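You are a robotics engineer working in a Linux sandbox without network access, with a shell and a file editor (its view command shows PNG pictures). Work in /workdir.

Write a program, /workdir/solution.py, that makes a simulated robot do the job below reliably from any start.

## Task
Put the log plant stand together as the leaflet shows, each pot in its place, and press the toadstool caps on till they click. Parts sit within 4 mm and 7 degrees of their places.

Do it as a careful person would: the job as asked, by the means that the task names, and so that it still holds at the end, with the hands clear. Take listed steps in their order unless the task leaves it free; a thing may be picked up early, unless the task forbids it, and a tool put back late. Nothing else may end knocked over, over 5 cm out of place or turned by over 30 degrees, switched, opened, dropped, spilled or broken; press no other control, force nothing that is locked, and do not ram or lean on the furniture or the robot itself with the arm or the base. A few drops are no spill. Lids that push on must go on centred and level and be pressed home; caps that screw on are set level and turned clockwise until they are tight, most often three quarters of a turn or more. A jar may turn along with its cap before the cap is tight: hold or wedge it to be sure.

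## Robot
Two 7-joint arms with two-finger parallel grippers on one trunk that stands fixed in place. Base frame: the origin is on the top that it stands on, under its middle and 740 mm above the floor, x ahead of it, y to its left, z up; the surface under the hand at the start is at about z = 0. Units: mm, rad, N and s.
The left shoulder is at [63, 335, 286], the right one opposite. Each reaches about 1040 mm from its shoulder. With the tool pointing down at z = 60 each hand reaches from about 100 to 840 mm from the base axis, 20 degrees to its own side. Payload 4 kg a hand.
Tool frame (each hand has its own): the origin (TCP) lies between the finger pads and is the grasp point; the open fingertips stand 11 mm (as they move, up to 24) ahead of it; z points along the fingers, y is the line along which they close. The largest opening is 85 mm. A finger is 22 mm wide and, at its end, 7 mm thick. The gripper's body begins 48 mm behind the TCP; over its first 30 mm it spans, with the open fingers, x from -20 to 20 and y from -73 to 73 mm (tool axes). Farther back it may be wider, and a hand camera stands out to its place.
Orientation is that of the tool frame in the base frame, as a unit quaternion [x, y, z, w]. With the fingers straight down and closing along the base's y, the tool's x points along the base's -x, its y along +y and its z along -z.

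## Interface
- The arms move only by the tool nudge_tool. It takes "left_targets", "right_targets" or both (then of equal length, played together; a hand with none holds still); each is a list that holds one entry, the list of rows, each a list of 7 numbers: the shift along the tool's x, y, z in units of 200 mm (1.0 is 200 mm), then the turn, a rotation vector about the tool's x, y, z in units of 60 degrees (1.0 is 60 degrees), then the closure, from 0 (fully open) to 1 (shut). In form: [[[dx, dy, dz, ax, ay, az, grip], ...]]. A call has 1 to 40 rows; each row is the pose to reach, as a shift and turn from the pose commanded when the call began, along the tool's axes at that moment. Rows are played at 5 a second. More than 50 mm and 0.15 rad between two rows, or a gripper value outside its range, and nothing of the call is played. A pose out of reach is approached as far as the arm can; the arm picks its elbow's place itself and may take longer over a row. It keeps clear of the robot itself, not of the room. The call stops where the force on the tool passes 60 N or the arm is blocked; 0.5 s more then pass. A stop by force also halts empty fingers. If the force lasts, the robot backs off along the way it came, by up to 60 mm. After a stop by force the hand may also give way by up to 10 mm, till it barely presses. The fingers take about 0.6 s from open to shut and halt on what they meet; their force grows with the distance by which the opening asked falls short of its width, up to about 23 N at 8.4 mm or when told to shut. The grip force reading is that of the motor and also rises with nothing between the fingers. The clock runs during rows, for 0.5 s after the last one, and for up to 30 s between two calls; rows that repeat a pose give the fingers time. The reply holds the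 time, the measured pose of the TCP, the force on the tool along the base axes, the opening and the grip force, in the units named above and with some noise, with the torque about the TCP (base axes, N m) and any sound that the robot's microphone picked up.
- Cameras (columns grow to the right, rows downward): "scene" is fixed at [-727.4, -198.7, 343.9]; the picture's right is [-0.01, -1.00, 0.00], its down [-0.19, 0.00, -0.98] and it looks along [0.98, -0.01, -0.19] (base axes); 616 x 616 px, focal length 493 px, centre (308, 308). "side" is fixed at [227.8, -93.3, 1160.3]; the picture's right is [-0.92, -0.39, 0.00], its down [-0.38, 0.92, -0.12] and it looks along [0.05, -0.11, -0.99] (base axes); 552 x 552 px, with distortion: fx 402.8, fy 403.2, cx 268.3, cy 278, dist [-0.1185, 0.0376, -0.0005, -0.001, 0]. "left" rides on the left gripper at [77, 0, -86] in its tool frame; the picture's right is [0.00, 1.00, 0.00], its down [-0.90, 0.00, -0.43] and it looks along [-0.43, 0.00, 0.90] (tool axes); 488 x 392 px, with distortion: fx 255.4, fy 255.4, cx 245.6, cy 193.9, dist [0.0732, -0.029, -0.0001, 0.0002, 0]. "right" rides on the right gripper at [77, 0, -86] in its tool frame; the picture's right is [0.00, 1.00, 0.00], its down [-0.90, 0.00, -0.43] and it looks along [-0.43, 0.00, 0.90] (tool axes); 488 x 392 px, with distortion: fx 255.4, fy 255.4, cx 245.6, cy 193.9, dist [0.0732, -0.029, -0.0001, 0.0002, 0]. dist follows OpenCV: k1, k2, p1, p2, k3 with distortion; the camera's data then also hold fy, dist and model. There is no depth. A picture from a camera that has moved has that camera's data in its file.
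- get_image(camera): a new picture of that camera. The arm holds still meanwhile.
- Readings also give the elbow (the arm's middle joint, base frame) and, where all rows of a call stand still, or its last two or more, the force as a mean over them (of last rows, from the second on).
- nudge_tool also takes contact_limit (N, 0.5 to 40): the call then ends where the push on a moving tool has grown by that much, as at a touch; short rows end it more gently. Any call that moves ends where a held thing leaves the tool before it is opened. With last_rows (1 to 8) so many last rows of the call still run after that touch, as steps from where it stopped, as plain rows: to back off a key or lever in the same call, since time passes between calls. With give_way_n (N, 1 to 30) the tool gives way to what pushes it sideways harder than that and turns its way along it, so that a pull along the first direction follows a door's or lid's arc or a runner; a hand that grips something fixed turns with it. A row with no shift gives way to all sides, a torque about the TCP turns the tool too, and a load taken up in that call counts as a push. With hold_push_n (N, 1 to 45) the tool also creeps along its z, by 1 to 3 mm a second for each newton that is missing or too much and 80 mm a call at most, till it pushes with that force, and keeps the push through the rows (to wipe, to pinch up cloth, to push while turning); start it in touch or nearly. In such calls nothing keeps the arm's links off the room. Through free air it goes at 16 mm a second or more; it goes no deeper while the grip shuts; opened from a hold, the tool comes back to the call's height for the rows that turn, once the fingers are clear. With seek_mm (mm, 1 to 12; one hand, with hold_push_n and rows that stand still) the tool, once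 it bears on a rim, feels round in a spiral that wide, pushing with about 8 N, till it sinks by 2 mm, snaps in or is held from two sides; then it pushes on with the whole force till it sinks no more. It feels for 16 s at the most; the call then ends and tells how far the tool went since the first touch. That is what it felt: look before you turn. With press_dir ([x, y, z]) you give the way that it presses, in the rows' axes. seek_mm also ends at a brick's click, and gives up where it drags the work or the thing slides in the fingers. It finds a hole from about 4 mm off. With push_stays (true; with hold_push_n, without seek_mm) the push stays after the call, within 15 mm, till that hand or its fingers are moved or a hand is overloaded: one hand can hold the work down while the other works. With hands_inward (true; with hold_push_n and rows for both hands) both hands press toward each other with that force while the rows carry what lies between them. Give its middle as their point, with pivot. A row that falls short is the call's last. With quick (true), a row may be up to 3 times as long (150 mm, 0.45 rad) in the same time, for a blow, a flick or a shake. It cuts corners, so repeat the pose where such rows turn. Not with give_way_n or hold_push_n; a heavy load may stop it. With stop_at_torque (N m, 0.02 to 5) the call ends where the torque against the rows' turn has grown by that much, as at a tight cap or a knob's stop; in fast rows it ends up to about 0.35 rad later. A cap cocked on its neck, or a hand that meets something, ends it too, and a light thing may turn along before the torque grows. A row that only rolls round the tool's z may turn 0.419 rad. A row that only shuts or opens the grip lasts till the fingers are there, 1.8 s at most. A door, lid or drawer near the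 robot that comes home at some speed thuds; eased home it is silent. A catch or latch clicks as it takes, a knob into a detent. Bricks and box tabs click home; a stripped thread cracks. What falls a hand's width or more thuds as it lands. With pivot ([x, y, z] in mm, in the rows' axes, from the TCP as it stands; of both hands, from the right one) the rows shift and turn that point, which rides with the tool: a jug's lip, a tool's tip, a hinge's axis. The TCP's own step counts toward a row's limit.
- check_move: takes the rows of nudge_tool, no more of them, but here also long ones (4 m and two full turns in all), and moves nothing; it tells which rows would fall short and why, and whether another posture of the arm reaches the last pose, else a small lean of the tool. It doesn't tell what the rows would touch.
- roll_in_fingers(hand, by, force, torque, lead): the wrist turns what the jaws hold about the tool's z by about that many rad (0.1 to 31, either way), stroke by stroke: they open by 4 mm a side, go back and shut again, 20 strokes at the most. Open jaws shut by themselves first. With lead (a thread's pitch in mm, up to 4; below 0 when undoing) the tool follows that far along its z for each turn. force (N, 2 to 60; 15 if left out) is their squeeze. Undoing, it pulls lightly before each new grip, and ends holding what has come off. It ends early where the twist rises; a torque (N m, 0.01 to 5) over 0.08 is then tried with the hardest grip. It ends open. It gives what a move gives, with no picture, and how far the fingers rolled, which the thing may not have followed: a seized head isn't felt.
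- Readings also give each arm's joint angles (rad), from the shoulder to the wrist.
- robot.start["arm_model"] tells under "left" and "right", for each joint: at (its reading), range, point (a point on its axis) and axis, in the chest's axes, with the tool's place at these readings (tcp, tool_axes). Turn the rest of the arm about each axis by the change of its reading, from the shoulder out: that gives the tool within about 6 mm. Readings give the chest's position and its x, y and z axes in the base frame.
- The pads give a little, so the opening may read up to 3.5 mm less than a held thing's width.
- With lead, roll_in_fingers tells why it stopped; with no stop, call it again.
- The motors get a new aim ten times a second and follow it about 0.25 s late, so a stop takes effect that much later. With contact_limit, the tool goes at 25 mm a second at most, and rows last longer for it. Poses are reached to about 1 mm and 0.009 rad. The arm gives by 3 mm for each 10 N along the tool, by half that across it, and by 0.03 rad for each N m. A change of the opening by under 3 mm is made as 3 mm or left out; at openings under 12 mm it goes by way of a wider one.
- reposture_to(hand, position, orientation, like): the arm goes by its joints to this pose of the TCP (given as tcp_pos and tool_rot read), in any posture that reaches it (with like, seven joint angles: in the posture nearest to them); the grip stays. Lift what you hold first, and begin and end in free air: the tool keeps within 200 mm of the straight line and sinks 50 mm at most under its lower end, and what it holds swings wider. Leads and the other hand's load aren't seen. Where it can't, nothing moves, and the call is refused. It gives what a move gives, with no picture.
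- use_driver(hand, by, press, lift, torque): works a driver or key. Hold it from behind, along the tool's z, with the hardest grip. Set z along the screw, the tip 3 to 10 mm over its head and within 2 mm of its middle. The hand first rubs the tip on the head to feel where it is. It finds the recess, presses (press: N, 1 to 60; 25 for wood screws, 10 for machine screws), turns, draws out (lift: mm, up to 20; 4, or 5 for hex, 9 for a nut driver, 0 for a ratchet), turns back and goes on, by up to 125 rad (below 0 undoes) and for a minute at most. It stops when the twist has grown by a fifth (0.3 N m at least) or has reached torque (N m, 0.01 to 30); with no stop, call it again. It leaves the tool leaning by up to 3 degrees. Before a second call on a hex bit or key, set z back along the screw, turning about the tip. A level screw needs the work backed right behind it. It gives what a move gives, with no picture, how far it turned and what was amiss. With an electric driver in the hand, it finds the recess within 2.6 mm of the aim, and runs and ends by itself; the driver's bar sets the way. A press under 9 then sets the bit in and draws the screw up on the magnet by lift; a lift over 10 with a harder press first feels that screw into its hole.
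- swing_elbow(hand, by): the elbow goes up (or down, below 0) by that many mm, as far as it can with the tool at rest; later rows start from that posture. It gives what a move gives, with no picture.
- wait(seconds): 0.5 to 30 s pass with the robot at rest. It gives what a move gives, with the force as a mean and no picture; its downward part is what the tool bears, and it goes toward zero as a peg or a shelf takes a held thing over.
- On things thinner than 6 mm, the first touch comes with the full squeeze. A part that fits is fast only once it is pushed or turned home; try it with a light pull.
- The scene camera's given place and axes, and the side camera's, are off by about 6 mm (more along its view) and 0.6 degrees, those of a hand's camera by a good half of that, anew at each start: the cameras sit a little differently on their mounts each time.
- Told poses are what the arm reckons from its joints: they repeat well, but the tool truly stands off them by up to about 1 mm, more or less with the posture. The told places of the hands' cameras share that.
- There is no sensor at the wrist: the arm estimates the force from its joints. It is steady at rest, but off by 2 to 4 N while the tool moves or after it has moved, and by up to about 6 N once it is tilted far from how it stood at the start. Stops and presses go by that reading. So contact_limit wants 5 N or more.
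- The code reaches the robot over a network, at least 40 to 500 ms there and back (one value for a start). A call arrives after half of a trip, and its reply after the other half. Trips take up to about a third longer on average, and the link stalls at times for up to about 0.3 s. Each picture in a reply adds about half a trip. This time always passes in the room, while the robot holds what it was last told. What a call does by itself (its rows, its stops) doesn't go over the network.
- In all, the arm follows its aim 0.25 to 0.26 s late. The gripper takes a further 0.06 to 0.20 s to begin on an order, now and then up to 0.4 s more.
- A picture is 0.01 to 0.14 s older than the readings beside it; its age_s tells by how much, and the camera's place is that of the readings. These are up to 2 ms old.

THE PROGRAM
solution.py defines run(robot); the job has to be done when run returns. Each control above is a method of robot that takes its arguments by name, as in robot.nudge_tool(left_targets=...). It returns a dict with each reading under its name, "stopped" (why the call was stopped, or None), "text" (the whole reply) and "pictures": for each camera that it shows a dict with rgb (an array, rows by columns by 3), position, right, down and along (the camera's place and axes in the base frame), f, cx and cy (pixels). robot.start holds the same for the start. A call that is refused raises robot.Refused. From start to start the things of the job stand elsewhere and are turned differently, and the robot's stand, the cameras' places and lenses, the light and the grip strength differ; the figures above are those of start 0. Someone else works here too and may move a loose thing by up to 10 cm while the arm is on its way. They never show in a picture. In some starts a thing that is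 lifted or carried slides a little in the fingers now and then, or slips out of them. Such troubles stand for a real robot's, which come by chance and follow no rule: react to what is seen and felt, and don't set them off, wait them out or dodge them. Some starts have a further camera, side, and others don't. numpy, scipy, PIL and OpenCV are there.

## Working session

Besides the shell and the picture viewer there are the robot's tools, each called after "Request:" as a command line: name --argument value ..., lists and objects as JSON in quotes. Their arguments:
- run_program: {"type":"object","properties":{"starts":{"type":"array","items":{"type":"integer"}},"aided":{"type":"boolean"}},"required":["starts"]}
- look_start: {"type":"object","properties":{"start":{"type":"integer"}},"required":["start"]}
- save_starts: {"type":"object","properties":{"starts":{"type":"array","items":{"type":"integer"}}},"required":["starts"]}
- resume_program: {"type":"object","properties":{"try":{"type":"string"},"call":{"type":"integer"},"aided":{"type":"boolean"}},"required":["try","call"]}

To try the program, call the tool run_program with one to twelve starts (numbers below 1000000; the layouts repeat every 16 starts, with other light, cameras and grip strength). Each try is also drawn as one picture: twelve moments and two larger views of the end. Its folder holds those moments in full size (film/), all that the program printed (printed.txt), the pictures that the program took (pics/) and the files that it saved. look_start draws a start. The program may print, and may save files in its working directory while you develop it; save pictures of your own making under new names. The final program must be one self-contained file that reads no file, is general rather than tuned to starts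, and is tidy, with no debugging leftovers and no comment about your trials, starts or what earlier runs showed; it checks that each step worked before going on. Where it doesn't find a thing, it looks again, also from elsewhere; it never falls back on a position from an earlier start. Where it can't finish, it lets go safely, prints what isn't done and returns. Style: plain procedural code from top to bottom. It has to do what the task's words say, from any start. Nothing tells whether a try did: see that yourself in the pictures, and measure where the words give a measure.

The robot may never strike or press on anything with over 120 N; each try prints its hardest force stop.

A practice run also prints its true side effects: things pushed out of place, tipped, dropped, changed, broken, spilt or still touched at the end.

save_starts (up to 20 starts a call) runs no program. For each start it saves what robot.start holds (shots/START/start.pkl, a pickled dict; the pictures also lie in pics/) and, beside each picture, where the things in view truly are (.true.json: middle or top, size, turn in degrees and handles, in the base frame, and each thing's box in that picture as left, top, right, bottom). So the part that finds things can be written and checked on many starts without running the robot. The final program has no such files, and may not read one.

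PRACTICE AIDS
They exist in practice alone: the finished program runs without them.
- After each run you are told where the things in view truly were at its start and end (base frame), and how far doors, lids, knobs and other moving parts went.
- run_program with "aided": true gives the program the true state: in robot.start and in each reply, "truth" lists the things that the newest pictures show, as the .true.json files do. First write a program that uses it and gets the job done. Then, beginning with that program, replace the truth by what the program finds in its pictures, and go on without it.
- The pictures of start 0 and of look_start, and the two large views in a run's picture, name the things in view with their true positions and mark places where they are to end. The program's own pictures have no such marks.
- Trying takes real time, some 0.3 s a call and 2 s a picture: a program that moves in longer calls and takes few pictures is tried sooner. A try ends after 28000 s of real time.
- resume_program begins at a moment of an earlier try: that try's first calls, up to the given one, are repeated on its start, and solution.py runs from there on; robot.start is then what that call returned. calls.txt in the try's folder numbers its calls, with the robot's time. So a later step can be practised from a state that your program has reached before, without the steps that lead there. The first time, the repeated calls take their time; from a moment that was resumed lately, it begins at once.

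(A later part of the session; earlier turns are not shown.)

```bash
cd /workdir; cat src/p3b_model.py src/p3d_parts.py
```

```text
# ---------------------------------------------------------------- how the parts look

def make_model(profile):
    """Points on a part's faces and rims, its profile's slopes, and a mask of its inside by radius and height."""
    corners = np.array([(0, 0)] + [corner[:2] for corner in profile], float)
    runs = np.diff(corners, axis=0)
    normals = unit(runs[:, ::-1] * [1, -1])
    faces, rims, slopes = [], [], []
    for i, (_, _, colour) in enumerate(profile):
        length = np.linalg.norm(runs[i])
        count = int(np.ceil(length / 2.5))
        crisp = colour not in ("soil", "leaf")
        for r, z in corners[i] + runs[i] * (np.arange(count)[:, None] + 0.5) / count:
            out = ring(max(3, int(r * 1.8)), len(faces))
            area = 2 * np.pi * r * length / count / len(out)
            patches = [(*(r * o + z * UP), *(normals[i, 0] * o + normals[i, 1] * UP), area, list(COLOURS).index(colour)) for o in out]
            faces += patches * (6 if colour == "hole" and r < 0.7 * runs[i, 0] else 1)
            slopes += [(r, z, *normals[i])] * crisp
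        r, z = corners[i + 1]
        if r > 0 and crisp:
            sharp = normals[i] @ normals[i + 1] < 0.8 or colour != profile[i + 1][2]
            rims += [(*(r * o + z * UP), *np.cross(UP, o), *(normals[i, 0] * o + normals[i, 1] * UP),
                      *(normals[i + 1, 0] * o + normals[i + 1, 1] * UP), sharp) for o in ring(int(r * 2.5))]
    solid = cv2.fillPoly(np.zeros((500, 130), np.uint8), [np.int32(corners * 4)], 1)
    solid = cv2.erode(solid, np.ones((5, 5), np.uint8)) * (np.arange(500) > 2)[:, None]
    faces = np.random.default_rng(0).permutation(np.array(faces))
    return SimpleNamespace(faces=faces, rims=np.array(rims), slopes=np.array(slopes), solid=np.float32(solid))


def ring(count, phase=0.0):
    angles = phase + np.arange(count) * 2 * np.pi / count
    return np.column_stack([np.cos(angles), np.sin(angles), 0 * angles])


def frames_of(axes):
    """Rotations whose third columns are these axes."""
    first = unit(np.cross(axes, np.where(np.abs(axes[..., 2:]) > 0.7, [0.0, 1.0, 0.0], UP)))
    return np.stack([first, np.cross(axes, first), axes], -1)


def in_sight(model, points, eye):
    """Which of these points of a part the part itself doesn't hide from the eye; all in the part's frame."""
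    way = points[:, None] + unit(eye - points)[:, None] * np.geomspace(1.5, 60, 14)[:, None]
    return pick(model.solid, 4 * np.stack([np.hypot(way[..., 0], way[..., 1]), way[..., 2]], -1)).max(1) < 0.5


def outlines(model, eye):
    """Points on the edges that a part shows to the eye, and the way that each edge runs; in the part's frame."""
    r, z, out, up = model.slopes.T
    cosine = (out * r - up * (eye[2] - z)) / (out * np.hypot(*eye[:2]) + 1e-9)
    below, above = (np.sum(model.rims[:, k:k + 3] * (eye - model.rims[:, :3]), 1) > 0 for k in (6, 9))
    edges = [model.rims[(below != above) | (below & (model.rims[:, 12] > 0)), :6]]
    for sign in (1, -1):
        angle = np.arctan2(eye[1], eye[0]) + sign * np.arccos(np.clip(cosine, -1, 1))
        points = np.column_stack([r * np.cos(angle), r * np.sin(angle), z])
        normals = np.column_stack([out * np.cos(angle), out * np.sin(angle), up])
        edges.append(np.hstack([points, unit(np.cross(normals, eye - points))])[np.abs(cosine) < 1])
    edges = np.vstack(edges)
    edges = edges[in_sight(model, edges[:, :3], eye)]
    return edges[:, :3], edges[:, 3:]


def middle_of(part):
    return part.foot + part.axis * SHAPES[part.kind]["height"] / 2


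def looks_of(job, part, view, mask):
    """The edges and patches of colour that the view should show of the part, and the share of it in sight."""
    model, frame = job.models[part.kind], frames_of(part.axis)
    eye = (view.eye - part.foot) @ frame
    points, runs = outlines(model, eye)
    points, runs = part.foot + points @ frame.T, runs @ frame.T
    pixels = project(view, points)
    clear = pick(mask, pixels) > 0.9
    runs = unit(project(view, points + runs) - pixels)[clear]
    faces = model.faces[:500]
    areas = faces[:, 6] * np.sum(faces[:, 3:6] * unit(eye - faces[:, :3]), 1)
    shown = np.flatnonzero(areas > 0)[:200]
    shown = shown[in_sight(model, faces[shown, :3], eye)]
    patches = part.foot + faces[shown, :3] @ frame.T
    weights = areas[shown] / areas[shown].sum() * (pick(mask, project(view, patches)) > 0.9)
    return SimpleNamespace(view=view, points=np.vstack([points[clear], patches]), runs=runs, weights=weights,
                           colours=faces[shown, 7].astype(int), share=weights.sum(), edge_count=len(points))


def agreement(looks, middle, moves):
    """How well the picture's edges and colours agree with these looks, after each small shift and turn."""
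    view, count = looks.view, len(looks.runs)
    points = looks.points + moves[:, None, :3] + np.cross(moves[:, None, 3:], looks.points - middle)
    pixels = project(view, points)
    xx, xy, yy = np.moveaxis(pick(view.edges, pixels[:, :count]), -1, 0)
    x, y = looks.runs.T
    along = np.maximum(xx * x * x + 2 * xy * x * y + yy * y * y, 0)
    edges = (np.sqrt(np.maximum(xx + yy - along, 0)) - np.sqrt(along)).sum(1) / looks.edge_count
    colours = sum(vote(pick(view.colours[c], pixels[:, count:][:, looks.colours == c])) @ looks.weights[looks.colours == c]
                  for c in np.unique(looks.colours))
    return edges, colours


def fit_part(job, part, views, masks, freedom, rounds=6):
    """The pose near the part's own that best fits the views; freedom's rows are its likely shifts and turns."""
    part = make_part(part.kind, part.foot, part.axis)
    freedom = np.array(freedom, float)
    moved = np.zeros(len(freedom))
    for reach in list(np.geomspace(1.2, 0.15 / np.abs(freedom[:, :3]).max(), rounds)) + [0]:
        looks = [looks_of(job, part, view, mask) for view, mask in zip(views, masks)]
        looks = [one for one in looks if one.share > 0.25]
        part.seen = sum(one.share for one in looks)
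        part.edges = part.colours = 0.0
        if not looks:
            break
        tries = job.random.normal(0, reach, (50 * len(freedom) + 20 if reach else 1, len(freedom)))
        tries[0] = 0
        middle = middle_of(part)
        edges, colours = np.sum([agreement(one, middle, tries @ freedom) for one in looks], 0) / part.seen
        best = np.argmax(edges + colours - 0.02 * np.sum((moved + tries) ** 2, 1))
        moved += tries[best]
        shift, turn = np.split(tries[best] @ freedom, 2)
        part.axis = Rotation.from_rotvec(turn).apply(part.axis)
        part.foot = middle + shift - part.axis * SHAPES[part.kind]["height"] / 2
        part.edges, part.colours = edges[best], colours[best]
    part.merit = part.edges + part.colours
    return part


def on_the_flat(spread):
    return spread * np.eye(6)[:2]


# ---------------------------------------------------------------- finding the parts

def make_part(kind, foot, axis=UP, step=None):
    """A part; step is the number of the leaflet's step that it fills, or None while it is loose."""
    return SimpleNamespace(kind=kind, foot=foot, axis=axis, step=step, clicked=False, presses=0)


def foot_height(kind, axis):
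    """How high the middle of a part's foot is above the surface on which the part rests with this axis."""
    radii, heights = np.array([corner[:2] for corner in SHAPES[kind]["profile"]]).T
    return np.max(radii * np.hypot(*axis[:2]) - heights * axis[2])


def rest_axes(kind, yaw=0.0):
    """The ways in which a part may come to rest."""
    tilts = np.radians(list(SHAPES[kind]["rests"]))
    return np.vstack([np.sin(tilt) * ring(16 if np.sin(tilt) > 0.1 else 1, yaw) + np.cos(tilt) * UP for tilt in tilts])


def sureness(fit):
    """A fit's merit as a share of what puts it beyond doubt."""
    rests = SHAPES[fit.kind]["rests"]
    return fit.merit / rests[min(rests, key=lambda tilt: abs(np.cos(np.radians(tilt)) - fit.axis[2]))]


def floor_at(job, points):
    """The points on the table, or on the slab, that lie under these."""
    under = points * [1, 1, 0]
    return under + SLAB_TOP * (to_slab(job, under + UP) < 0)[..., None] * UP


def colour_votes(job, kind, views, masks, feet, axis):
    """How well the views' colours agree with a part that has its foot at each of these places."""
    faces, frame = job.models[kind].faces[:90], frames_of(axis)
    colours = faces[:, 7].astype(int)
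    votes, seen = np.zeros(len(feet)), np.zeros(len(feet))
    for view, mask in zip(views, masks):
        which = np.flatnonzero(pick(mask, project(view, feet + axis * SHAPES[kind]["height"] / 2)) > 0)
        areas = np.maximum(unit(view.eye - feet[which]) @ frame @ faces[:, 3:6].T, 0) * faces[:, 6]
        pixels = project(view, feet[which, None] + faces[:, :3] @ frame.T)
        weights = areas / areas.sum(1, keepdims=True) * pick(mask, pixels)
        seen[which] += weights.sum(1)
        for c in np.unique(colours):
            votes[which] += np.sum(vote(pick(view.colours[c], pixels[:, colours == c])) * weights[:, colours == c], 1)
    return (votes - 0.3) / (seen + 0.3)


def likely_places(job, kind, views, masks, cells, axes):
    """Parts of this kind, at the places among these cells where the colours speak for one, the likeliest first."""
    faces = job.models[kind].faces
    telling = faces[~np.isin(faces[:, 7], [list(COLOURS).index(name) for name in ("white", "hole", "soil")])]
    key = np.average(telling[:, 2], weights=telling[:, 6])
    hints = [np.dstack([vote(cv2.dilate(view.colours[np.unique(telling[:, 7]).astype(int)].max(0), np.ones((5, 5)))) * mask, mask])
             for view, mask in zip(views, masks)]
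    floors = floor_at(job, cells)
    found, hinted = [], {}
    for axis in axes:
        height = round(foot_height(kind, axis) + key * axis[2], 1)
        if height not in hinted:
            hint, seen = sum(pick(image, project(view, floors + height * UP)) for view, image in zip(views, hints)).T
            hinted[height] = floors[hint > 0.4 - 0.3 * seen] + height * UP
        feet = hinted[height] - key * axis
        votes = colour_votes(job, kind, views, masks, feet, axis)
        found += [(votes[i], make_part(kind, feet[i], axis)) for i in np.argsort(-votes)[:600] if votes[i] > -0.35]
    places = []
    for _, part in sorted(found, key=lambda one: -one[0]):
        if all(np.linalg.norm(middle_of(part) - middle_of(other)) > 1.3 * SHAPES[kind]["radius"] for other in places):
            places.append(part)
    return places


def resting_freedom(part, spread):
    """The shifts and turns that a part's pose may be off by while it rests on something."""
    if abs(part.axis[2]) > 0.99:
        return on_the_flat(spread)
    across = unit(np.cross(UP, part.axis))
    return np.vstack([on_the_flat(spread), [0, 0, 0.3 * spread, 0, 0, 0], [0, 0, 0, *(0.04 * spread * UP)], [0, 0, 0, *(0.02 * spread * across)]])


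def refit(job, part, views, freedom):
    """Fits a part to the three nearest views that show it."""
    middle = middle_of(part)
    views = [view for view in views if pick(view.free, project(view, middle[None]))[0] > 0.9] or views[:1]
    views = sorted(views, key=lambda view: np.linalg.norm(view.eye - middle))[:6]
    masks = [mask_of(job, view, part) for view in views]
    best = np.argsort([pick(mask, project(view, middle[None]))[0] < 0.9 for view, mask in zip(views, masks)], kind="stable")[:3]
    return fit_part(job, part, [views[i] for i in best], [masks[i] for i in best], freedom)


def best_pose(job, part, views):
    """Fits a loose part as it is, and takes another log, or way of resting or leaning, where that is clearly better."""
    part = refit(job, part, views, resting_freedom(part, 4))
    for kind in [kind for kind in LOGS if kind != part.kind and part.kind in LOGS]:
        other = refit(job, make_part(kind, part.foot, part.axis), views, resting_freedom(part, 4))
        part = other if other.edges > part.edges + 0.15 and other.seen > 0.85 * part.seen and other.colours > 0.2 else part
    first = best = part
    height, floor = SHAPES[part.kind]["height"], floor_at(job, middle_of(first))
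    for axis in rest_axes(part.kind, np.arctan2(first.axis[1], first.axis[0])):
        if first.edges < 0.55 or abs(axis @ first.axis) > 0.9:
            other = make_part(part.kind, floor + foot_height(part.kind, axis) * UP - axis * [1, 1, 0] * height / 2, axis)
            other = refit(job, other, views, resting_freedom(other, 7))
            best = other if other.merit > max(best.merit, first.merit + 0.1) else best
    if best.seen > 1.5:
        leaning = refit(job, best, views, ANY_WAY * [1, 1, 1, 2, 2, 0])
        best = leaning if leaning.merit > best.merit + 0.2 and leaning.axis @ best.axis < 0.985 else best
    return best
```

```bash
cd /workdir/dev; cat rp.py v2.py; cat ../src/p3a_view.py; python v2.py ../runs/020_start72 "[87,88,89,91]" 4
```

```text
"""replay of logs written by dev/spy.py"""
import sys; sys.path.insert(0,'/workdir/dev')
from world import *
import time
NS=types.SimpleNamespace
np.set_printoptions(linewidth=220,suppress=True,precision=2)
def rlog(run):
    L=pickle.load(open(f'/workdir/runs/{run}/log.pkl','rb'))
    num=lambda f:int(f.split('/')[-1].split('_')[0])
    F=sorted([f for f in glob.glob(f'/workdir/runs/{run}/pics/*.png') if num(f)>0],key=num)[-len(L):]
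    for f,e in zip(F,L): e['file']=f; e['pic'].pop('rgb',None); e['run']=run
    return L
def rgb_of(e): return np.ascontiguousarray(cv2.imread(e['file'])[...,::-1])
def new_job(S,run):
    n=int(run.split('start')[1].split('_')[0])%16
    job=true_job(S,n); job.random=np.random.default_rng(0)
    if not hasattr(S,'_models'): S._models={k:S.make_model(v['profile']) for k,v in S.SHAPES.items()}
    job.models=S._models; return job
def restore(S,job,e):
    st=pickle.loads(e['state']); job.parts,job.slab,job.leaflet,job.wall=st['parts'],st['slab'],st['leaflet'],st['wall']
    for h,a in job.arms.items(): a.__dict__.update(st['arms'][h])
    S.take_readings(job,e['read'])
def view_at(S,job,e,like=None):
    restore(S,job,e)
    if like is not None:
        st=pickle.loads(like['state'])
        for h,a in job.arms.items(): a.mount,a.white=st['arms'][h]['mount'],st['arms'][h]['white']
    job.robot=NS(get_image=lambda camera:dict(text='',pictures={camera:dict(e['pic'],rgb=rgb_of(e))}))
    return S.look(job,e['cam'])
def draw(S,job,im,v,p,col=(0,255,255),Z=1):
    fr=S.frames_of(p.axis); pts,_=S.outlines(job.models[p.kind],(v.eye-p.foot)@fr)
    for q in (S.project(v,pts@fr.T+p.foot)+0.5)*Z-0.5:
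        if np.abs(q).max()<3000: cv2.circle(im,tuple(np.int32(q*16)),8*Z,col,-1,cv2.LINE_AA,4)
from rp import *
L=rlog(sys.argv[1]); ims=[]
for i in eval(sys.argv[2]):
    im=rgb_of(L[i]); cv2.putText(im,f"{i} {L[i]['cam']} {L[i]['tag']}",(5,18),0,0.6,(255,255,0),2); ims.append(im)
sheet(ims,int(sys.argv[3]) if len(sys.argv)>3 else 3,'/workdir/view/v.png')


# ---------------------------------------------------------------- pictures

def make_view(picture):
    view = SimpleNamespace(
        rgb=picture["rgb"], told_eye=np.array(picture["position"], float),
        told_axes=np.column_stack([picture["right"], picture["down"], picture["along"]]),
        focal=np.array([picture["f"], picture.get("fy") or picture["f"]]), centre=np.array([picture["cx"], picture["cy"]]),
        dist=np.zeros(5) if picture.get("dist") is None else np.array(picture["dist"]))
    return remount(view, np.zeros(6))


def look(job, camera):
    view = make_view(listen(job, job.robot.get_image(camera=camera))["pictures"][camera])
    view.hand = camera if camera in HANDS else None
    if view.hand:
        arm = job.arms[camera]
        view.told_eye = arm.position + arm.rot @ CAMERA_AT
        develop(remount(view, arm.mount), arm.white)
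    mask_robot(job, view)
    return view


def remount(view, mount):
    """Corrects the camera's told place by a shift and a turn along its own axes."""
    view.eye = view.told_eye + view.told_axes @ mount[:3]
    view.axes = view.told_axes @ Rotation.from_rotvec(mount[3:]).as_matrix()
    return view


def project(view, points):
    """The pixels that show these points; points behind the camera land outside the picture."""
    seen = (points - view.eye) @ view.axes
    depth = np.maximum(seen[..., 2], np.hypot(seen[..., 0], seen[..., 1]) / 1.5 + 1e-6)
    x, y = seen[..., 0] / depth, seen[..., 1] / depth
    k1, k2, p1, p2, k3 = view.dist
    r2 = x * x + y * y
    gain = 1 + r2 * (k1 + r2 * (k2 + r2 * k3))
    return np.stack([x * gain + 2 * p1 * x * y + p2 * (r2 + 2 * x * x),
                     y * gain + 2 * p2 * x * y + p1 * (r2 + 2 * y * y)], -1) * view.focal + view.centre


def pick(image, pixels):
    """The image's values between its pixels; zero outside of it."""
    flat = pixels.reshape(-1, 2).astype(np.float32)
    padded = np.vstack([flat, np.zeros((-len(flat) % 256 or 256, 2), np.float32)]).reshape(-1, 256, 2)
    values = cv2.remap(image, padded, None, cv2.INTER_LINEAR)
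    return values.reshape(-1, *image.shape[2:])[:len(flat)].reshape(pixels.shape[:-1] + image.shape[2:])


def blurred(image, width):
    return cv2.GaussianBlur(np.float32(image), (0, 0), width)


def table_colour(views):
    """The colour that the table top has in this camera: the commonest light, nearly grey one."""
    rgb = np.vstack([blurred(view.rgb, 1.5)[::4, ::4].reshape(-1, 3) for view in views])
    chroma = chroma_of(rgb) / (rgb.mean(1, keepdims=True) + 8)
    light = (rgb.mean(1) > 0.6 * np.percentile(rgb.mean(1), 90)) & (np.abs(chroma - [0.05, 0.1]).max(1) < 0.17)
    middle = np.median(chroma[light], 0)
    return np.median(rgb[light & (np.abs(chroma - middle).max(1) < 0.06)], 0)


def chroma_of(rgb):
    return np.stack([rgb[..., 0] - rgb[..., 1], (rgb[..., 0] + rgb[..., 1]) / 2 - rgb[..., 2]], -1)


def develop(view, white):
    """Adds maps to a view: how well each pixel fits each colour, its edges, and its woody warmth."""
    rgb = blurred(view.rgb, 0.8) / np.float32(white)
    light, chroma = rgb.mean(-1) + 0.06, chroma_of(rgb)
    red, yellow = np.moveaxis(chroma / light[..., None], -1, 0)
    level = np.log(light)
    bleaching = 0.085 * np.clip(level, -0.7, 0.5)
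    view.colours = np.empty((len(COLOURS), *light.shape), np.uint8)
    for i, (name, (hue, least, most, darkest, brightest)) in enumerate(COLOURS.items()):
        c, s = np.float32(np.cos(np.radians(hue))), np.float32(np.sin(np.radians(hue)))
        along, across = red * c + yellow * s + (most < 0.2) * bleaching, yellow * c - red * s
        nearest = np.clip(along, least, most)
        spread = 0.012 + 0.005 / light + (0.25 if name in ("leaf", "moss", "soil") else 0.08) * np.abs(nearest)
        off = (np.hypot(along - nearest, across) / spread) ** 2 + ((level - np.clip(level, darkest, brightest)) / 0.4) ** 2
        view.colours[i] = (120 if name == "white" else 200) * np.exp(-off / 2) + 0.5
    layers = np.dstack([light, 2.5 * chroma])
    local = blurred(light, 3)[..., None] * 8
    gx, gy = cv2.Sobel(layers, -1, 1, 0) / local, cv2.Sobel(layers, -1, 0, 1) / local
    tensor = np.dstack([(gx * gx).sum(-1), (gx * gy).sum(-1), (gy * gy).sum(-1)])
    view.edges = tensor / (blurred(np.sqrt(tensor[..., 0] + tensor[..., 2]), 4)[..., None] + 0.03) ** 2
    view.warmth = rgb[..., 0] - rgb[..., 2]
    return view


def vote(fits):
    """Values of a colour map as votes for that colour, from -1 to 1."""
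    return np.float32(fits) / 100 - 1


def blot(view, mask, points):
    """Clears the mask where the body that these points span shows."""
    if ((points - view.eye) @ view.axes[:, 2]).max() > 5:
        cv2.fillConvexPoly(mask, cv2.convexHull(np.int32(np.round(project(view, points)))), 0)


def blot_balls(view, mask, centres, radii):
    for centre, radius in zip(centres, radii):
        span = np.linalg.norm(centre - view.eye)
        sight = (centre - view.eye) / span
        if span > radius + 5 and sight @ view.axes[:, 2] > 0.62 - radius / span:
            blot(view, mask, centre + circle(sight, radius * span / np.sqrt(span ** 2 - radius ** 2), 12))


def hull_of(part, margin=0.0):
    shape = SHAPES[part.kind]
    rim = part.foot + circle(part.axis, shape["radius"] + margin, 14)
    return np.vstack([rim, rim + shape["height"] * part.axis])


def mask_robot(job, view):
    """Notes which pixels are free of the arms, of what they hold and of the mast."""
    view.free = np.ones(view.rgb.shape[:2], np.float32)
    for arm in job.arms.values():
        balls = hand_balls(arm.gap, arm.held)
        centres, radii = link_balls(forward(arm, arm.q)[2])
        blot_balls(view, view.free, centres[0], radii - 4)
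        blot_balls(view, view.free, arm.shoulder * [1, 1, 0] + np.arange(30, 290, 40)[:, None] * UP, [50] * 7)
        blot_balls(view, view.free, arm.position + balls[:, :3] @ arm.rot.T, balls[:, 3] + 3)
    blot(view, view.free, np.vstack([50 * ring(14), 50 * ring(14) + 72 * UP]))
    blot(view, view.free, np.array([(x, y, z) for x in (-120, 72) for y in (-28, 28) for z in (72, 95.0)]))
    rise = np.arange(0, 760, 20)[:, None]
    blot_balls(view, view.free, [-5, 0, 95] + rise * [-0.25, 0, 1], [22] * len(rise))


def mask_of(job, view, behind=None):
    """The pixels that are free of the robot, the leaflet and the known parts; or only of those in front of a part."""
    mask = view.free.copy()
    face = [(x, y, z) for x in np.linspace(-218, 218, 9) for y, z in ((-106, 0), (-28, 136), (52, 272), (100, 0))]
    if behind is None:
        blot(view, mask, on_table(job.leaflet, np.array(face)[:, :2], np.array(face)[:, 2]))
    for part in job.parts:
        if behind is None or hides(part, middle_of(behind), view.eye):
            blot(view, mask, hull_of(part, 1.0))
    return mask


def hides(part, point, eye):
    return np.linalg.norm(middle_of(part) - eye) < np.linalg.norm(point - eye) and to_part(point, part) > 0
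```

View /workdir/view/v.png

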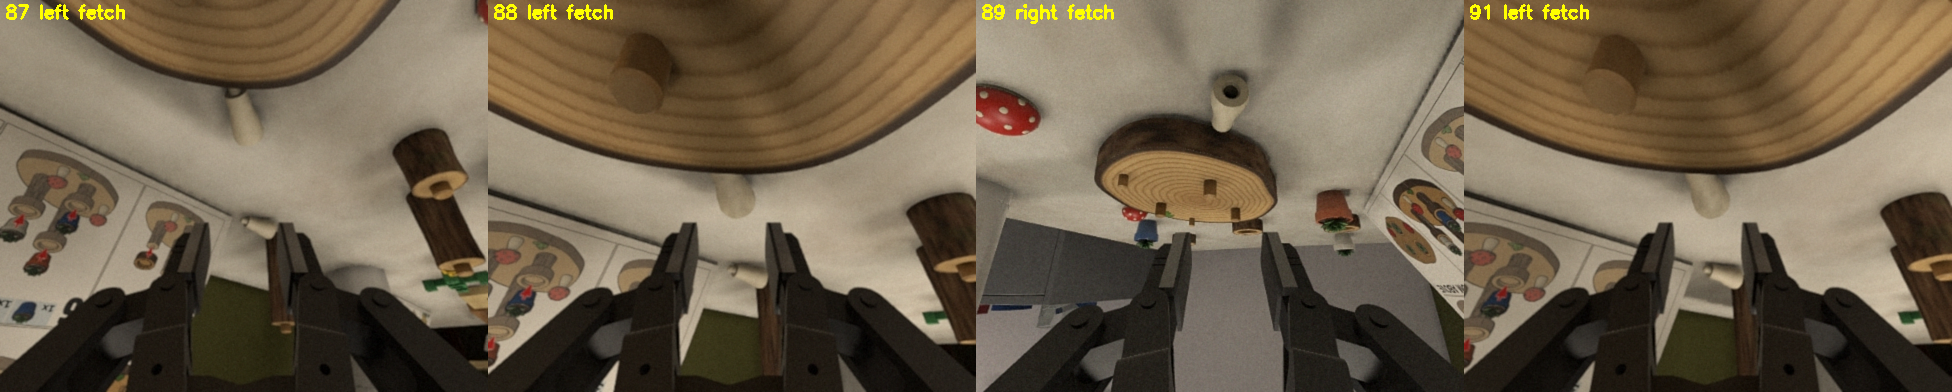

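```bash
cd /workdir; grep -v "^    [0-9]* \(repos\|nudge\|wait\)" runs/020_start76/printed.txt | grep -v '^$' | awk '/seat 0 right pic 60/{p=1} p' | cut -c1-170 | grep -v "^  slab\|look_round\|least_seen\|log mid\|pot mid\|saucer mid\|cap mid\|plan_grips\|is_seated\|candidates" | head -130
```

```text
>> seat 0 right pic 60
INJECT stalk [153.  61. 111.] lean 30.0
Setback: injected drop of the stalk
>> recover pic 60
>> take_stock pic 60
>> survey pic 63
    best moved [ -9.1  -8.1 -11.8] stalk mid [96. 20. 10.] tilt 102 e0.61 c0.73 s3.0 err [0.4 1.6 0.2] tilt 96
    best moved [ -7.7  -3.6 -14.2] stalk mid [ 509. -258.    8.] tilt 95 e0.64 c0.73 s2.8 err [ 1.1  0.7 -2.2] tilt 96
    best moved [-10.6  -5.9 -14.6] stalk mid [ 509. -258.    7.] tilt 97 e0.64 c0.73 s2.8 err [ 1.1  0.8 -2.6] tilt 96
      stalk mid [ 509. -258.    9.] tilt 97 e0.63 c0.72 s2.8 err [ 1.1  0.8 -1.5] tilt 96 
      stalk mid [96. 20.  9.] tilt 97 e0.60 c0.73 s3.0 err [ 0.1  1.7 -0.7] tilt 96 
      stalk mid [96. 19.  9.] tilt 95 e0.58 c0.74 s3.0 err [-0.1  1.5 -0.9] tilt 96 
      stalk mid [ 509. -259.    9.] tilt 94 e0.60 c0.71 s2.8 err [ 0.9  0.3 -0.5] tilt 96 
      stalk mid [ 520. -252.   22.] tilt 0 e0.31 c0.70 s2.7 err [12.1  6.7 12. ] tilt 96 
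      stalk mid [ 519. -253.   22.] tilt 0 e0.28 c0.72 s2.7 err [11.3  6.1 12. ] tilt 96 
      stalk mid [ 514. -255.    9.] tilt 99 e0.31 c0.59 s2.6 err [ 6.3  3.6 -1. ] tilt 96 
      stalk mid [106.  28.  22.] tilt 0 e0.19 c0.67 s3.0 err [ 9.5  9.8 12. ] tilt 96
  FOUND cpu 14.2 missing ['stalk'] visited [] hunches [[509.0, -258.0, 7.0], [509.0, -258.0, 8.0], [509.0, -258.0, 9.0]]
      stalk mid [ 509. -259.    9.] tilt 97 e0.68 c0.76 s2.1 err [ 1.1  0.2 -0.8] tilt 96 
      stalk mid [ 509. -259.    9.] tilt 97 e0.65 c0.73 s2.6 err [ 1.1 -0.  -0.7] tilt 96 
      stalk mid [96. 20. 10.] tilt 97 e0.61 c0.73 s3.0 err [ 0.1  1.7 -0.5] tilt 96 
      stalk mid [96. 19.  9.] tilt 96 e0.59 c0.74 s3.0 err [-0.   1.4 -0.6] tilt 96 
      stalk mid [ 509. -259.    8.] tilt 96 e0.45 c0.71 s2.1 err [ 1.   0.2 -1.7] tilt 96 
      stalk mid [ 506. -261.    8.] tilt 98 e0.42 c0.62 s2.3 err [-2.3 -1.6 -2.3] tilt 96 
      stalk mid [ 519. -253.   22.] tilt 0 e0.30 c0.59 s2.9 err [11.3  6.3 12. ] tilt 96 
      stalk mid [105.  28.  22.] tilt 0 e0.19 c0.67 s3.0 err [ 9.5  9.7 12. ] tilt 96
    best moved [ 0.   0.1 -0. ] stalk mid [ 509. -259.    9.] tilt 97 e0.68 c0.76 s2.1 err [ 1.1  0.2 -0.9] tilt 96
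      stalk mid [106.  27.  22.] tilt 0 e0.18 c0.67 s3.0 err [ 9.7  9.2 12. ] tilt 96 
      stalk mid [105.  28.  22.] tilt 0 e0.18 c0.67 s3.0 err [ 9.3 10.  12. ] tilt 96
    best moved [ -9.4  -7.6 -12. ] stalk mid [96. 20. 10.] tilt 98 e0.62 c0.73 s3.0 err [0.2 1.6 0. ] tilt 96
    best moved [ -9.1  -8.5 -11.8] stalk mid [96. 20. 10.] tilt 98 e0.61 c0.73 s3.0 err [0.2 1.6 0.2] tilt 96
  FOUND cpu 6.6 missing ['stalk'] visited [[ 509. -258.    7.]] hunches [[96.0, 20.0, 10.0], [96.0, 20.0, 10.0], [96.0, 20.0, 10.0]] 
      stalk mid [ 509. -259.    9.] tilt 97 e0.68 c0.76 s2.1 err [ 1.1  0.2 -0.9] tilt 96
      stalk mid [96. 19.  9.] tilt 97 e0.66 c0.62 s3.0 err [ 0.1  1.5 -0.7] tilt 96 
      stalk mid [96. 20.  9.] tilt 96 e0.65 c0.62 s3.0 err [ 0.1  1.6 -0.8] tilt 96 
      stalk mid [96. 19.  9.] tilt 95 e0.65 c0.62 s3.0 err [-0.2  1.2 -0.5] tilt 96 
      stalk mid [116.  20.   9.] tilt 94 e0.15 c0.13 s2.6 err [19.7  1.5 -1.2] tilt 96
    best moved [-0.  0.  0.] stalk mid [96. 19.  9.] tilt 97 e0.66 c0.63 s3.0 err [ 0.   1.5 -0.7] tilt 96
  FOUND cpu 3.0 missing [] visited [[96. 20. 10.]] hunches [] 
      stalk mid [ 509. -259.    9.] tilt 97 e0.68 c0.76 s2.1 err [ 1.1  0.2 -0.9] tilt 96 
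      stalk mid [96. 19.  9.] tilt 97 e0.66 c0.63 s3.0 err [ 0.   1.5 -0.7] tilt 96
>> fetch 0 ('stalk', 'left', 27) pic 88
  way 238 ('left', 'tilt', 45, 'cost', 12.5, 'lift', 90) cpu 2.5
    best moved [-0.9  0.3 -0.2] stalk mid [ 508. -259.    9.] tilt 96 e0.93 c0.74 s1.0 err [ 0.2  0.5 -1.1] tilt 96
    best moved [ 0.  -0.2  0.1] stalk mid [ 508. -259.    9.] tilt 97 e0.95 c0.66 s1.0 err [ 0.2  0.3 -1. ] tilt 96
    best moved [-0.1 -0.2 -0.5] stalk mid [ 508. -259.    8.] tilt 96 e0.64 c0.42 s1.0 err [ 0.1  0.1 -1.5] tilt 96
    fit 5 moved [ 1.2 -1.7 -0. ] stalk mid [ 508. -258.    8.] tilt 95 e0.59 c0.26 s1.0 err [-0.  -0.4 -1.6] tilt 98
>> set_down pic 92
    fit 1 moved [ 0.   0.  -0.9] stalk mid [ 508. -255.   97.] tilt 95 e0.31 c0.23 s1.0 err [-1.2  3.  -2.7] tilt 98
    fit 3 moved [  5.6   1.4 -14.7] stalk mid [ 513. -254.   84.] tilt 105 e0.42 c0.45 s1.0 err [  4.5   4.5 -16.4] tilt 98
  way 1275 ('left', 'tilt', -45, 'cost', 0.8, 'lift', 90) cpu 0.1
    best moved [-1.6 20.2  0. ] stalk mid [ 384. -481.   22.] tilt 0 e0.77 c0.80 s1.0 err [-0.   0.4  0. ] tilt 0
  SIGHT changed stalk mid [ 384. -481.   22.] tilt 0 err [-0.   0.4  0. ] tilt 0
>> fetch 0 ('stalk', 'left', 27) pic 94
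  way 939 ('right', 'tilt', 0, 'cost', 3.7, 'lift', 90) cpu 0.3
    best moved [ 0.2 -1.3  0. ] stalk mid [ 384. -482.   22.] tilt 0 e0.53 c0.67 s1.0 err [ 0.2 -0.9  0. ] tilt 0
    best moved [0.8 0.2 0. ] stalk mid [ 385. -482.   22.] tilt 0 e0.68 c0.49 s1.0 err [ 1.  -0.7  0. ] tilt 0
    best moved [-0.5 -0.3  0. ] stalk mid [ 385. -482.   22.] tilt 0 e1.13 c-0.01 s1.0 err [ 0.5 -1.   0. ] tilt 0
    fit 2 moved [-0.1  0.7  0. ] stalk mid [ 385. -481.   22.] tilt 0 e0.95 c-0.03 s1.0 err [ 0.7 -0.4  0. ] tilt 0
>> seat 0 right pic 98
  way 471 ('right', 'tilt', 0, 'cost', 2.1, 'lift', 90) cpu 0.0
    fit 1 moved [ 0.   0.  -0.5] stalk mid [331. -52. 138.] tilt 0 e0.91 c0.38 s1.0 err [-0.2 -0.  -0.6] tilt 0
    fit 3 moved [-1.7  1.  -2.5] stalk mid [329. -51. 136.] tilt 1 e1.00 c0.41 s1.0 err [-1.9  0.9 -2.6] tilt 0
    fit 1 moved [ 0.  0. -0.] stalk mid [331. -52.  78.] tilt 0 e0.95 c0.34 s1.0 err [ 0.1  0.7 -0.7] tilt 0
    fit 3 moved [-1.3  0.8 -1.7] stalk mid [330. -52.  77.] tilt 1 e0.99 c0.36 s1.0 err [-1.2  1.4 -2.4] tilt 0
    fit 1 moved [0.  0.  0.1] stalk mid [331. -52.  48.] tilt 0 e0.90 c0.27 s1.0 err [-0.1  1.1 -0.7] tilt 0
    fit 3 moved [-1.1  0.6 -1.4] stalk mid [330. -51.  47.] tilt 1 e0.97 c0.28 s1.0 err [-1.1  1.7 -2.2] tilt 0
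    fit 2 moved [0.4 0.3 0. ] stalk mid [331. -52.  49.] tilt 0 e0.57 c0.35 s1.0 err [0.2 0.7 0. ] tilt 0
    fit 5 moved [-0.8  0.9 -1.6] stalk mid [330. -52.  47.] tilt 3 e0.54 c0.42 s1.0 err [-1.   1.3 -1.6] tilt 0
>> fetch 1 ('stalk', 'right', 27) pic 102
  way 0 None cpu 0.0
  way 68 ('right', 'tilt', -30, 'cost', 0.9, 'lift', 90) cpu 0.0
>> take_stock pic 102
    fit 2 moved [ 0.9 -0.1  0. ] stalk mid [330. -52.  49.] tilt 0 e0.57 c0.41 s3.0 err [-0.7  0.8  0. ] tilt 0
    fit 5 moved [ 1.  -0.1 -0. ] stalk mid [330. -52.  49.] tilt 1 e0.56 c0.41 s3.0 err [-0.6  0.8 -0. ] tilt 0
>> survey pic 105
    best moved [ -7.6  -8.6 -13.1] stalk mid [ 67. -30.   9.] tilt 101 e0.64 c0.53 s3.0 err [ 1.1  1.1 -0.1] tilt 97
      stalk mid [ 67. -30.   9.] tilt 96 e0.62 c0.53 s3.0 err [1.2 0.6 0.4] tilt 97 
      stalk mid [ 67. -31.  11.] tilt 94 e0.60 c0.52 s3.0 err [0.8 0.1 1.6] tilt 97 
      stalk mid [ 67. -31.   9.] tilt 95 e0.57 c0.53 s3.0 err [ 1.5  0.2 -0.2] tilt 97 
      stalk mid [ 75. -21.  22.] tilt 0 e0.24 c0.53 s3.0 err [ 8.7  9.9 13. ] tilt 97 
      stalk mid [ 73. -23.   9.] tilt 97 e0.18 c0.29 s3.0 err [7.2 8.  0.3] tilt 97 
      stalk mid [ 65. -10.   9.] tilt 92 e0.23 c0.14 s2.3 err [-0.7 20.7  0.1] tilt 97 
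      stalk mid [336. -50.  77.] tilt 4 e0.35 c0.01 s3.0 err [ 4.6  3.3 27.7] tilt 0
  FOUND cpu 10.1 missing ['stalk'] visited [] hunches [[67.0, -30.0, 9.0], [67.0, -30.0, 9.0], [67.0, -31.0, 11.0]]
      stalk mid [ 67. -31.   9.] tilt 98 e0.66 c0.48 s3.0 err [0.9 0.2 0.2] tilt 97 
      stalk mid [ 67. -31.   9.] tilt 96 e0.65 c0.49 s3.0 err [ 1.1  0.2 -0.1] tilt 97 
      stalk mid [ 68. -32.   9.] tilt 96 e0.38 c0.37 s3.0 err [ 2.1 -1.3 -0.5] tilt 97 
      stalk mid [ 74. -20.  22.] tilt 0 e0.25 c0.28 s3.0 err [ 7.8 11.2 13. ] tilt 97 
      stalk mid [ 70. -31.  22.] tilt 0 e0.17 c0.22 s3.0 err [ 3.5  0.1 13. ] tilt 97 
      stalk mid [336. -50.  76.] tilt 4 e0.36 c0.02 s3.0 err [ 4.6  3.3 27.1] tilt 0
    best moved [ 0.2  0.2 -0.3] stalk mid [ 67. -31.   9.] tilt 97 e0.66 c0.49 s3.0 err [ 1.1  0.4 -0.1] tilt 97
  FOUND cpu 2.7 missing [] visited [[ 67. -30.   9.]] hunches [] 
      stalk mid [ 67. -31.   9.] tilt 97 e0.66 c0.49 s3.0 err [ 1.1  0.4 -0.1] tilt 97
>> fetch 1 ('stalk', 'right', 27) pic 128
  way 0 None cpu 0.0
  way 0 None cpu 0.0
  way 48 ('left', 'tilt', 45, 'cost', -2.9, 'lift', 90) cpu 0.2
>> take_stock pic 128
    fit 2 moved [0.1 0.6 0. ] stalk mid [331. -52.  49.] tilt 0 e0.65 c0.43 s3.0 err [-0.2  0.9  0. ] tilt 0
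    fit 5 moved [ 0.1  0.7 -0.5] stalk mid [331. -52.  48.] tilt 1 e0.67 c0.43 s3.0 err [-0.1  1.  -0.5] tilt 0
>> survey pic 131
    best moved [ -5.4 -10.3 -12.7] stalk mid [76. 15.  9.] tilt 93 e0.41 c0.44 s2.0 err [1.3 0.8 0.3] tilt 97
    best moved [ -6.1 -10.2 -13.7] stalk mid [76. 15.  8.] tilt 99 e0.40 c0.47 s1.9 err [ 1.2  1.2 -0.8] tilt 97
      stalk mid [76. 15.  9.] tilt 97 e0.65 c0.71 s3.0 err [1.1 1.  0.5] tilt 97 
      stalk mid [ 41. 670.   8.] tilt 97 e0.54 c0.72 s1.0 err [-33.7 655.6  -0.6] tilt 97 
      stalk mid [ 62. 651.   9.] tilt 100 e0.40 c0.72 s1.0 err [-12.6 637.4   0.1] tilt 97 
      stalk mid [75. 15.  9.] tilt 93 e0.42 c0.60 s2.2 err [0.2 0.8 0.2] tilt 97 
      stalk mid [ 44. 662.   9.] tilt 96 e0.31 c0.69 s1.0 err [-31.1 648.5   0.2] tilt 97 
      stalk mid [ 42. 665.  10.] tilt 91 e0.30 c0.69 s1.0 err [-32.9 651.    0.8] tilt 97 
      stalk mid [82. 25. 22.] tilt 0 e0.28 c0.56 s2.9 err [ 7.1 11.4 13. ] tilt 97 
      stalk mid [81. 23. 22.] tilt 0 e0.15 c0.64 s2.0 err [ 5.9  9.1 13. ] tilt 97
  FOUND cpu 11.4 missing ['stalk'] visited [] hunches [[76.0, 15.0, 9.0], [75.0, 15.0, 9.0], [76.0, 15.0, 9.0]]
      stalk mid [75. 15.  9.] tilt 96 e0.71 c0.67 s3.0 err [ 0.1  0.7 -0.1] tilt 97 
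      stalk mid [75. 15.  9.] tilt 100 e0.68 c0.67 s3.0 err [ 0.2  1.2 -0.1] tilt 97 
      stalk mid [75. 14.  9.] tilt 96 e0.63 c0.60 s2.6 err [0.1 0.5 0. ] tilt 97 
      stalk mid [ 40. 671.   9.] tilt 98 e0.52 c0.70 s1.0 err [-35.  657.5  -0.3] tilt 97 
      stalk mid [ 62. 651.   9.] tilt 100 e0.40 c0.72 s1.0 err [-12.6 637.4   0.1] tilt 97 
      stalk mid [ 43. 664.  10.] tilt 95 e0.37 c0.71 s1.0 err [-32.1 650.3   0.5] tilt 97 
      stalk mid [ 42. 666.   9.] tilt 91 e0.36 c0.69 s1.0 err [-33.1 651.8   0.4] tilt 97 
      stalk mid [ 50. 650.   9.] tilt 92 e0.40 c0.41 s1.0 err [-25.2 636.3   0. ] tilt 97
    best moved [-0.2 -0.1 -0.1] stalk mid [75. 15.  9.] tilt 96 e0.64 c0.60 s2.6 err [-0.   0.7 -0.2] tilt 97
  FOUND cpu 2.9 missing [] visited [[76. 15.  9.]] hunches [] 
      stalk mid [75. 15.  9.] tilt 96 e0.64 c0.60 s2.6 err [-0.   0.7 -0.2] tilt 97
>> fetch 1 ('stalk', 'right', 27) pic 152
  way 0 None cpu 0.0
  way 0 None cpu 0.0
  way 98 ('right', 'tilt', 45, 'cost', -3.4, 'lift', 90) cpu 0.2
>> take_stock pic 152
    fit 2 moved [0.3 0.1 0. ] stalk mid [330. -52.  49.] tilt 0 e0.67 c0.51 s3.0 err [-1.3  1.2  0. ] tilt 0
```

```bash
cd /workdir; grep -v '^$' runs/020_start77/printed.txt | awk '/INJECT saucer/{p=1} p' | cut -c1-200 | grep -v "^  slab\|look_round\|least_seen\|log mid\|pot mid\|stalk mid\|cap mid\|is_seated\|candidates\| repos " | head -90
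```

```text
INJECT saucer [ 213. -367.  109.] lean 49.0
    614 nudge l 924.8 [224.9, -360.2, 115.2] F [-1.7, -0.8, 0.8] gap 85.2 0.1    
    615 nudge l 926.2 [224.8, -360.2, 115.1] F [-1.6, -0.8, 0.7] gap 0.0 21.8    
Setback: injected drop of the saucer
>> recover pic 178
    616 wait r 928.8 [351.4, -573.7, 379.9] F [1.1, 2.1, 1.3] gap 71.7 0.2  {'seconds': 2}  
>> take_stock pic 178
    fit 2 moved [-0.3 -0.3  0. ] saucer mid [342. -96.  78.] tilt 0 e0.77 c0.90 s3.0 err [-1.   0.5  0. ] tilt 0
    fit 5 moved [ 0.7 -0.5 -2.4] saucer mid [343. -96.  76.] tilt 3 e0.83 c0.90 s3.0 err [ 0.   0.2 -2.4] tilt 0
    fit 2 moved [0.4 1.1 0. ] saucer mid [ 253. -111.  113.] tilt 0 e0.89 c0.82 s3.0 err [-0.3 -0.7  0. ] tilt 0
    fit 5 moved [ 0.   1.3 -1.8] saucer mid [ 252. -110.  111.] tilt 0 e0.94 c0.86 s3.0 err [-0.7 -0.4 -1.8] tilt 0
>> survey pic 181
      saucer mid [  94. -400.   11.] tilt 0 e0.65 c0.76 s2.0 err [ 0.8  1.  -0. ] tilt 180 
      saucer mid [ 251. -110.  119.] tilt 1 e0.75 c0.84 s3.0 err [-1.9  0.4  5.7] tilt 0 
      saucer mid [345. -97.  87.] tilt 2 e0.63 c0.88 s3.0 err [ 1.7 -0.5  9.2] tilt 0 
      saucer mid [  94. -400.   11.] tilt 0 e0.64 c0.76 s2.1 err [ 0.7  1.1 -0. ] tilt 180 
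      saucer mid [-231. -134.   30.] tilt 93 e0.52 c0.70 s1.0 err [-323.7  267.1   19.4] tilt 180 
      saucer mid [ 374. -129.   38.] tilt 0 e0.15 c0.90 s2.4 err [ 31.4 -32.6 -40. ] tilt 0 
      saucer mid [ 357. -191.   38.] tilt 0 e0.22 c0.83 s2.0 err [ 14.5 -95.3 -40. ] tilt 0 
      saucer mid [234. -79.  38.] tilt 0 e0.17 c0.72 s2.2 err [-18.6  30.7 -75. ] tilt 0 
      saucer mid [367. -92.  38.] tilt 0 e0.24 c0.63 s1.7 err [ 24.3   4.3 -40. ] tilt 0
  FOUND cpu 5.3 missing ['saucer'] visited [] hunches [[94.0, -400.0, 11.0], [94.0, -400.0, 11.0], [367.0, -92.0, 38.0]]
      saucer mid [  92. -400.   11.] tilt 0 e0.75 c0.81 s2.8 err [-0.6  1.2 -0. ] tilt 180 
      saucer mid [ 251. -110.  120.] tilt 2 e0.72 c0.83 s3.0 err [-2.   0.3  7.1] tilt 0 
      saucer mid [345. -97.  87.] tilt 2 e0.63 c0.88 s3.0 err [ 1.7 -0.6  9.3] tilt 0 
      saucer mid [-230. -134.   30.] tilt 93 e0.52 c0.70 s1.0 err [-323.4  267.    19.4] tilt 180 
      saucer mid [ 375. -130.   38.] tilt 0 e0.15 c0.90 s2.4 err [ 31.9 -33.8 -40. ] tilt 0 
      saucer mid [ 357. -191.   38.] tilt 0 e0.22 c0.83 s2.0 err [ 14.4 -95.3 -40. ] tilt 0 
      saucer mid [234. -80.  38.] tilt 0 e0.16 c0.72 s2.2 err [-18.8  30.3 -75. ] tilt 0 
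      saucer mid [367. -92.  38.] tilt 0 e0.24 c0.63 s1.7 err [ 24.4   4.3 -40. ] tilt 0
    best moved [-0.  -0.3  0.4] saucer mid [  92. -400.   11.] tilt 180 e1.23 c0.76 s2.7 err [-0.6  0.9  0.4] tilt 180
  FOUND cpu 4.0 missing [] visited [[  94. -400.   11.]] hunches [] 
      saucer mid [  92. -400.   11.] tilt 180 e1.23 c0.76 s2.7 err [-0.6  0.9  0.4] tilt 180
>> fetch 9 ('saucer', 'tall', 137) pic 198
  plan_grips 84 cpu 0.4
  way 84 ('right', 'tilt', 75, 'cost', 38.8, 'lift', 90) cpu 0.5
    best moved [ 0.8 -0.7  0. ] saucer mid [  93. -401.   11.] tilt 180 e0.91 c0.90 s0.9 err [0.2 0.2 0.4] tilt 180
    689 nudge r 1055.9 [102.6, -409.9, 58.1] F [-1.1, -2.5, 2.5] gap 71.7 0.1    
    best moved [0.4 0.  0. ] saucer mid [  94. -401.   11.] tilt 180 e1.12 c0.88 s0.9 err [0.6 0.2 0.4] tilt 180
    691 nudge r 1058.4 [103.6, -410.3, 28.7] F [0.2, -3.4, 4.3] gap 71.7 0.0  {'contact_limit': 10}  STOP stopped in row 9 (right hand): contact
Setback: stopped in row 9 (right hand): the force on the tool changed by as much as was asked; the commanded pose now lies on the row's line, as far along as the tool got
>> recover pic 200
    692 wait r 1061.0 [103.6, -410.3, 28.8] F [0.8, -3.4, 4.6] gap 71.7 0.1  {'seconds': 2}  
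    693 nudge r 1062.0 [103.6, -409.6, 107.2] F [-1.1, -3.0, 0.8] gap 71.7 0.0    
>> take_stock pic 200
    fit 2 moved [-0.5 -0.   0. ] saucer mid [343. -96.  78.] tilt 0 e0.79 c0.91 s3.0 err [-0.4  0.2  0. ] tilt 0
    fit 5 moved [ 0.3  0.2 -1.9] saucer mid [343. -96.  76.] tilt 0 e0.81 c0.92 s3.0 err [ 0.5  0.5 -1.9] tilt 0
    fit 2 moved [-0.2  0.7  0. ] saucer mid [ 253. -110.  113.] tilt 0 e0.87 c0.89 s3.0 err [-0.3 -0.1  0. ] tilt 0
    fit 5 moved [-0.2  0.8 -1. ] saucer mid [ 253. -110.  112.] tilt 2 e0.88 c0.90 s3.0 err [-0.3 -0.  -1. ] tilt 0
>> survey pic 203
      saucer mid [  92. -401.   11.] tilt 0 e0.73 c0.70 s1.6 err [-1.1  0.  -0. ] tilt 180 
    best moved [-0.2  0.   0.4] saucer mid [  92. -401.   11.] tilt 180 e1.15 c0.69 s1.6 err [-1.3  0.1  0.4] tilt 180
      saucer mid [  92. -401.   11.] tilt 180 e1.15 c0.69 s1.6 err [-1.1  0.1  0.4] tilt 180 
      saucer mid [ 252. -111.  115.] tilt 2 e0.82 c0.90 s3.0 err [-1.1 -0.9  2. ] tilt 0 
      saucer mid [342. -96.  84.] tilt 3 e0.75 c0.90 s3.0 err [-0.8  0.   6. ] tilt 0 
      saucer mid [ 291. -187.   38.] tilt 0 e0.23 c0.86 s2.0 err [-51.7 -90.6 -40. ] tilt 0 
      saucer mid [ 327. -200.   38.] tilt 0 e0.24 c0.82 s1.5 err [ -16.2 -104.   -40. ] tilt 0 
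      saucer mid [360. -76.  56.] tilt 87 e0.73 c0.33 s1.1 err [ 17.4  20.1 -22.3] tilt 0 
      saucer mid [ 357. -190.   38.] tilt 0 e0.18 c0.84 s2.3 err [ 13.8 -94.3 -40. ] tilt 0 
      saucer mid [251. -70.  38.] tilt 0 e0.15 c0.86 s1.7 err [ -1.8  39.7 -75. ] tilt 0
  FOUND cpu 4.9 missing ['saucer'] visited [] hunches [[92.0, -401.0, 11.0], [92.0, -401.0, 11.0], [360.0, -76.0, 56.0]]
      saucer mid [  93. -400.   11.] tilt 180 e1.31 c0.86 s2.6 err [-0.3  0.6  0.4] tilt 180 
      saucer mid [342. -96.  84.] tilt 4 e0.75 c0.90 s3.0 err [-1.1 -0.1  6.4] tilt 0 
      saucer mid [ 252. -111.  119.] tilt 2 e0.72 c0.84 s3.0 err [-0.9 -1.2  5.7] tilt 0 
      saucer mid [ 353. -194.   38.] tilt 0 e0.19 c0.90 s2.3 err [ 10.2 -97.6 -40. ] tilt 0 
      saucer mid [ 291. -187.   38.] tilt 0 e0.23 c0.86 s2.0 err [-51.8 -90.5 -40. ] tilt 0 
      saucer mid [ 323. -199.   38.] tilt 180 e0.39 c0.69 s1.2 err [ -19.8 -103.4  -39.6] tilt 0 
      saucer mid [360. -75.  56.] tilt 87 e0.74 c0.31 s1.1 err [ 17.1  20.6 -22.5] tilt 0 
      saucer mid [251. -70.  38.] tilt 0 e0.16 c0.86 s1.7 err [ -1.8  39.7 -75. ] tilt 0
    best moved [-0.  -0.1  0. ] saucer mid [  93. -400.   11.] tilt 180 e1.31 c0.86 s2.6 err [-0.4  0.6  0.4] tilt 180
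  FOUND cpu 3.6 missing [] visited [[  92. -401.   11.]] hunches [] 
      saucer mid [  93. -400.   11.] tilt 180 e1.31 c0.86 s2.6 err [-0.4  0.6  0.4] tilt 180
>> fetch 9 ('saucer', 'tall', 137) pic 221
  plan_grips 84 cpu 0.4
  way 84 ('right', 'tilt', 75, 'cost', 40.1, 'lift', 90) cpu 1.2
    best moved [ 0.7 -0.2  0. ] saucer mid [  93. -401.   11.] tilt 180 e0.93 c0.91 s0.9 err [0.4 0.4 0.4] tilt 180
    788 nudge r 1230.0 [103.2, -409.9, 58.0] F [-2.4, -2.6, 2.9] gap 71.7 0.0    
    best moved [ 0.2 -0.3  0. ] saucer mid [  94. -401.   11.] tilt 180 e1.12 c0.89 s0.9 err [0.5 0.1 0.4] tilt 180
    790 nudge r 1232.5 [103.2, -410.8, 29.1] F [-2.0, -2.1, 1.0] gap 71.7 0.0  {'contact_limit': 10}  STOP stopped in row 9 (right hand): contact
Setback: stopped in row 9 (right hand): the force on the tool changed by as much as was asked; the commanded pose now lies on the row's line, as far along as the tool got
>> recover pic 223
    791 wait r 1235.1 [103.1, -410.7, 29.2] F [-1.9, -2.4, 1.2] gap 71.7 0.1  {'seconds': 2}  
    792 nudge r 1236.0 [103.6, -410.9, 106.5] F [-1.3, -2.7, 0.4] gap 71.7 0.0    
>> take_stock pic 223
    fit 2 moved [-0.1 -0.1  0. ] saucer mid [344. -96.  78.] tilt 0 e0.75 c0.90 s3.0 err [ 0.6 -0.2  0. ] tilt 0
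    fit 5 moved [-0.  -0.  -1.7] saucer mid [344. -96.  76.] tilt 3 e0.79 c0.90 s3.0 err [ 0.6 -0.2 -1.7] tilt 0
    fit 2 moved [0.1 0.3 0. ] saucer mid [ 253. -110.  113.] tilt 0 e0.90 c0.85 s3.0 err [ 0.4 -0.4  0. ] tilt 0
    fit 5 moved [-0.5  0.2 -1.4] saucer mid [ 253. -110.  112.] tilt 1 e0.91 c0.87 s3.0 err [-0.3 -0.5 -1.4] tilt 0
>> survey pic 226
      saucer mid [  93. -400.   11.] tilt 0 e0.73 c0.75 s2.8 err [ 0.1  0.7 -0. ] tilt 180 
```

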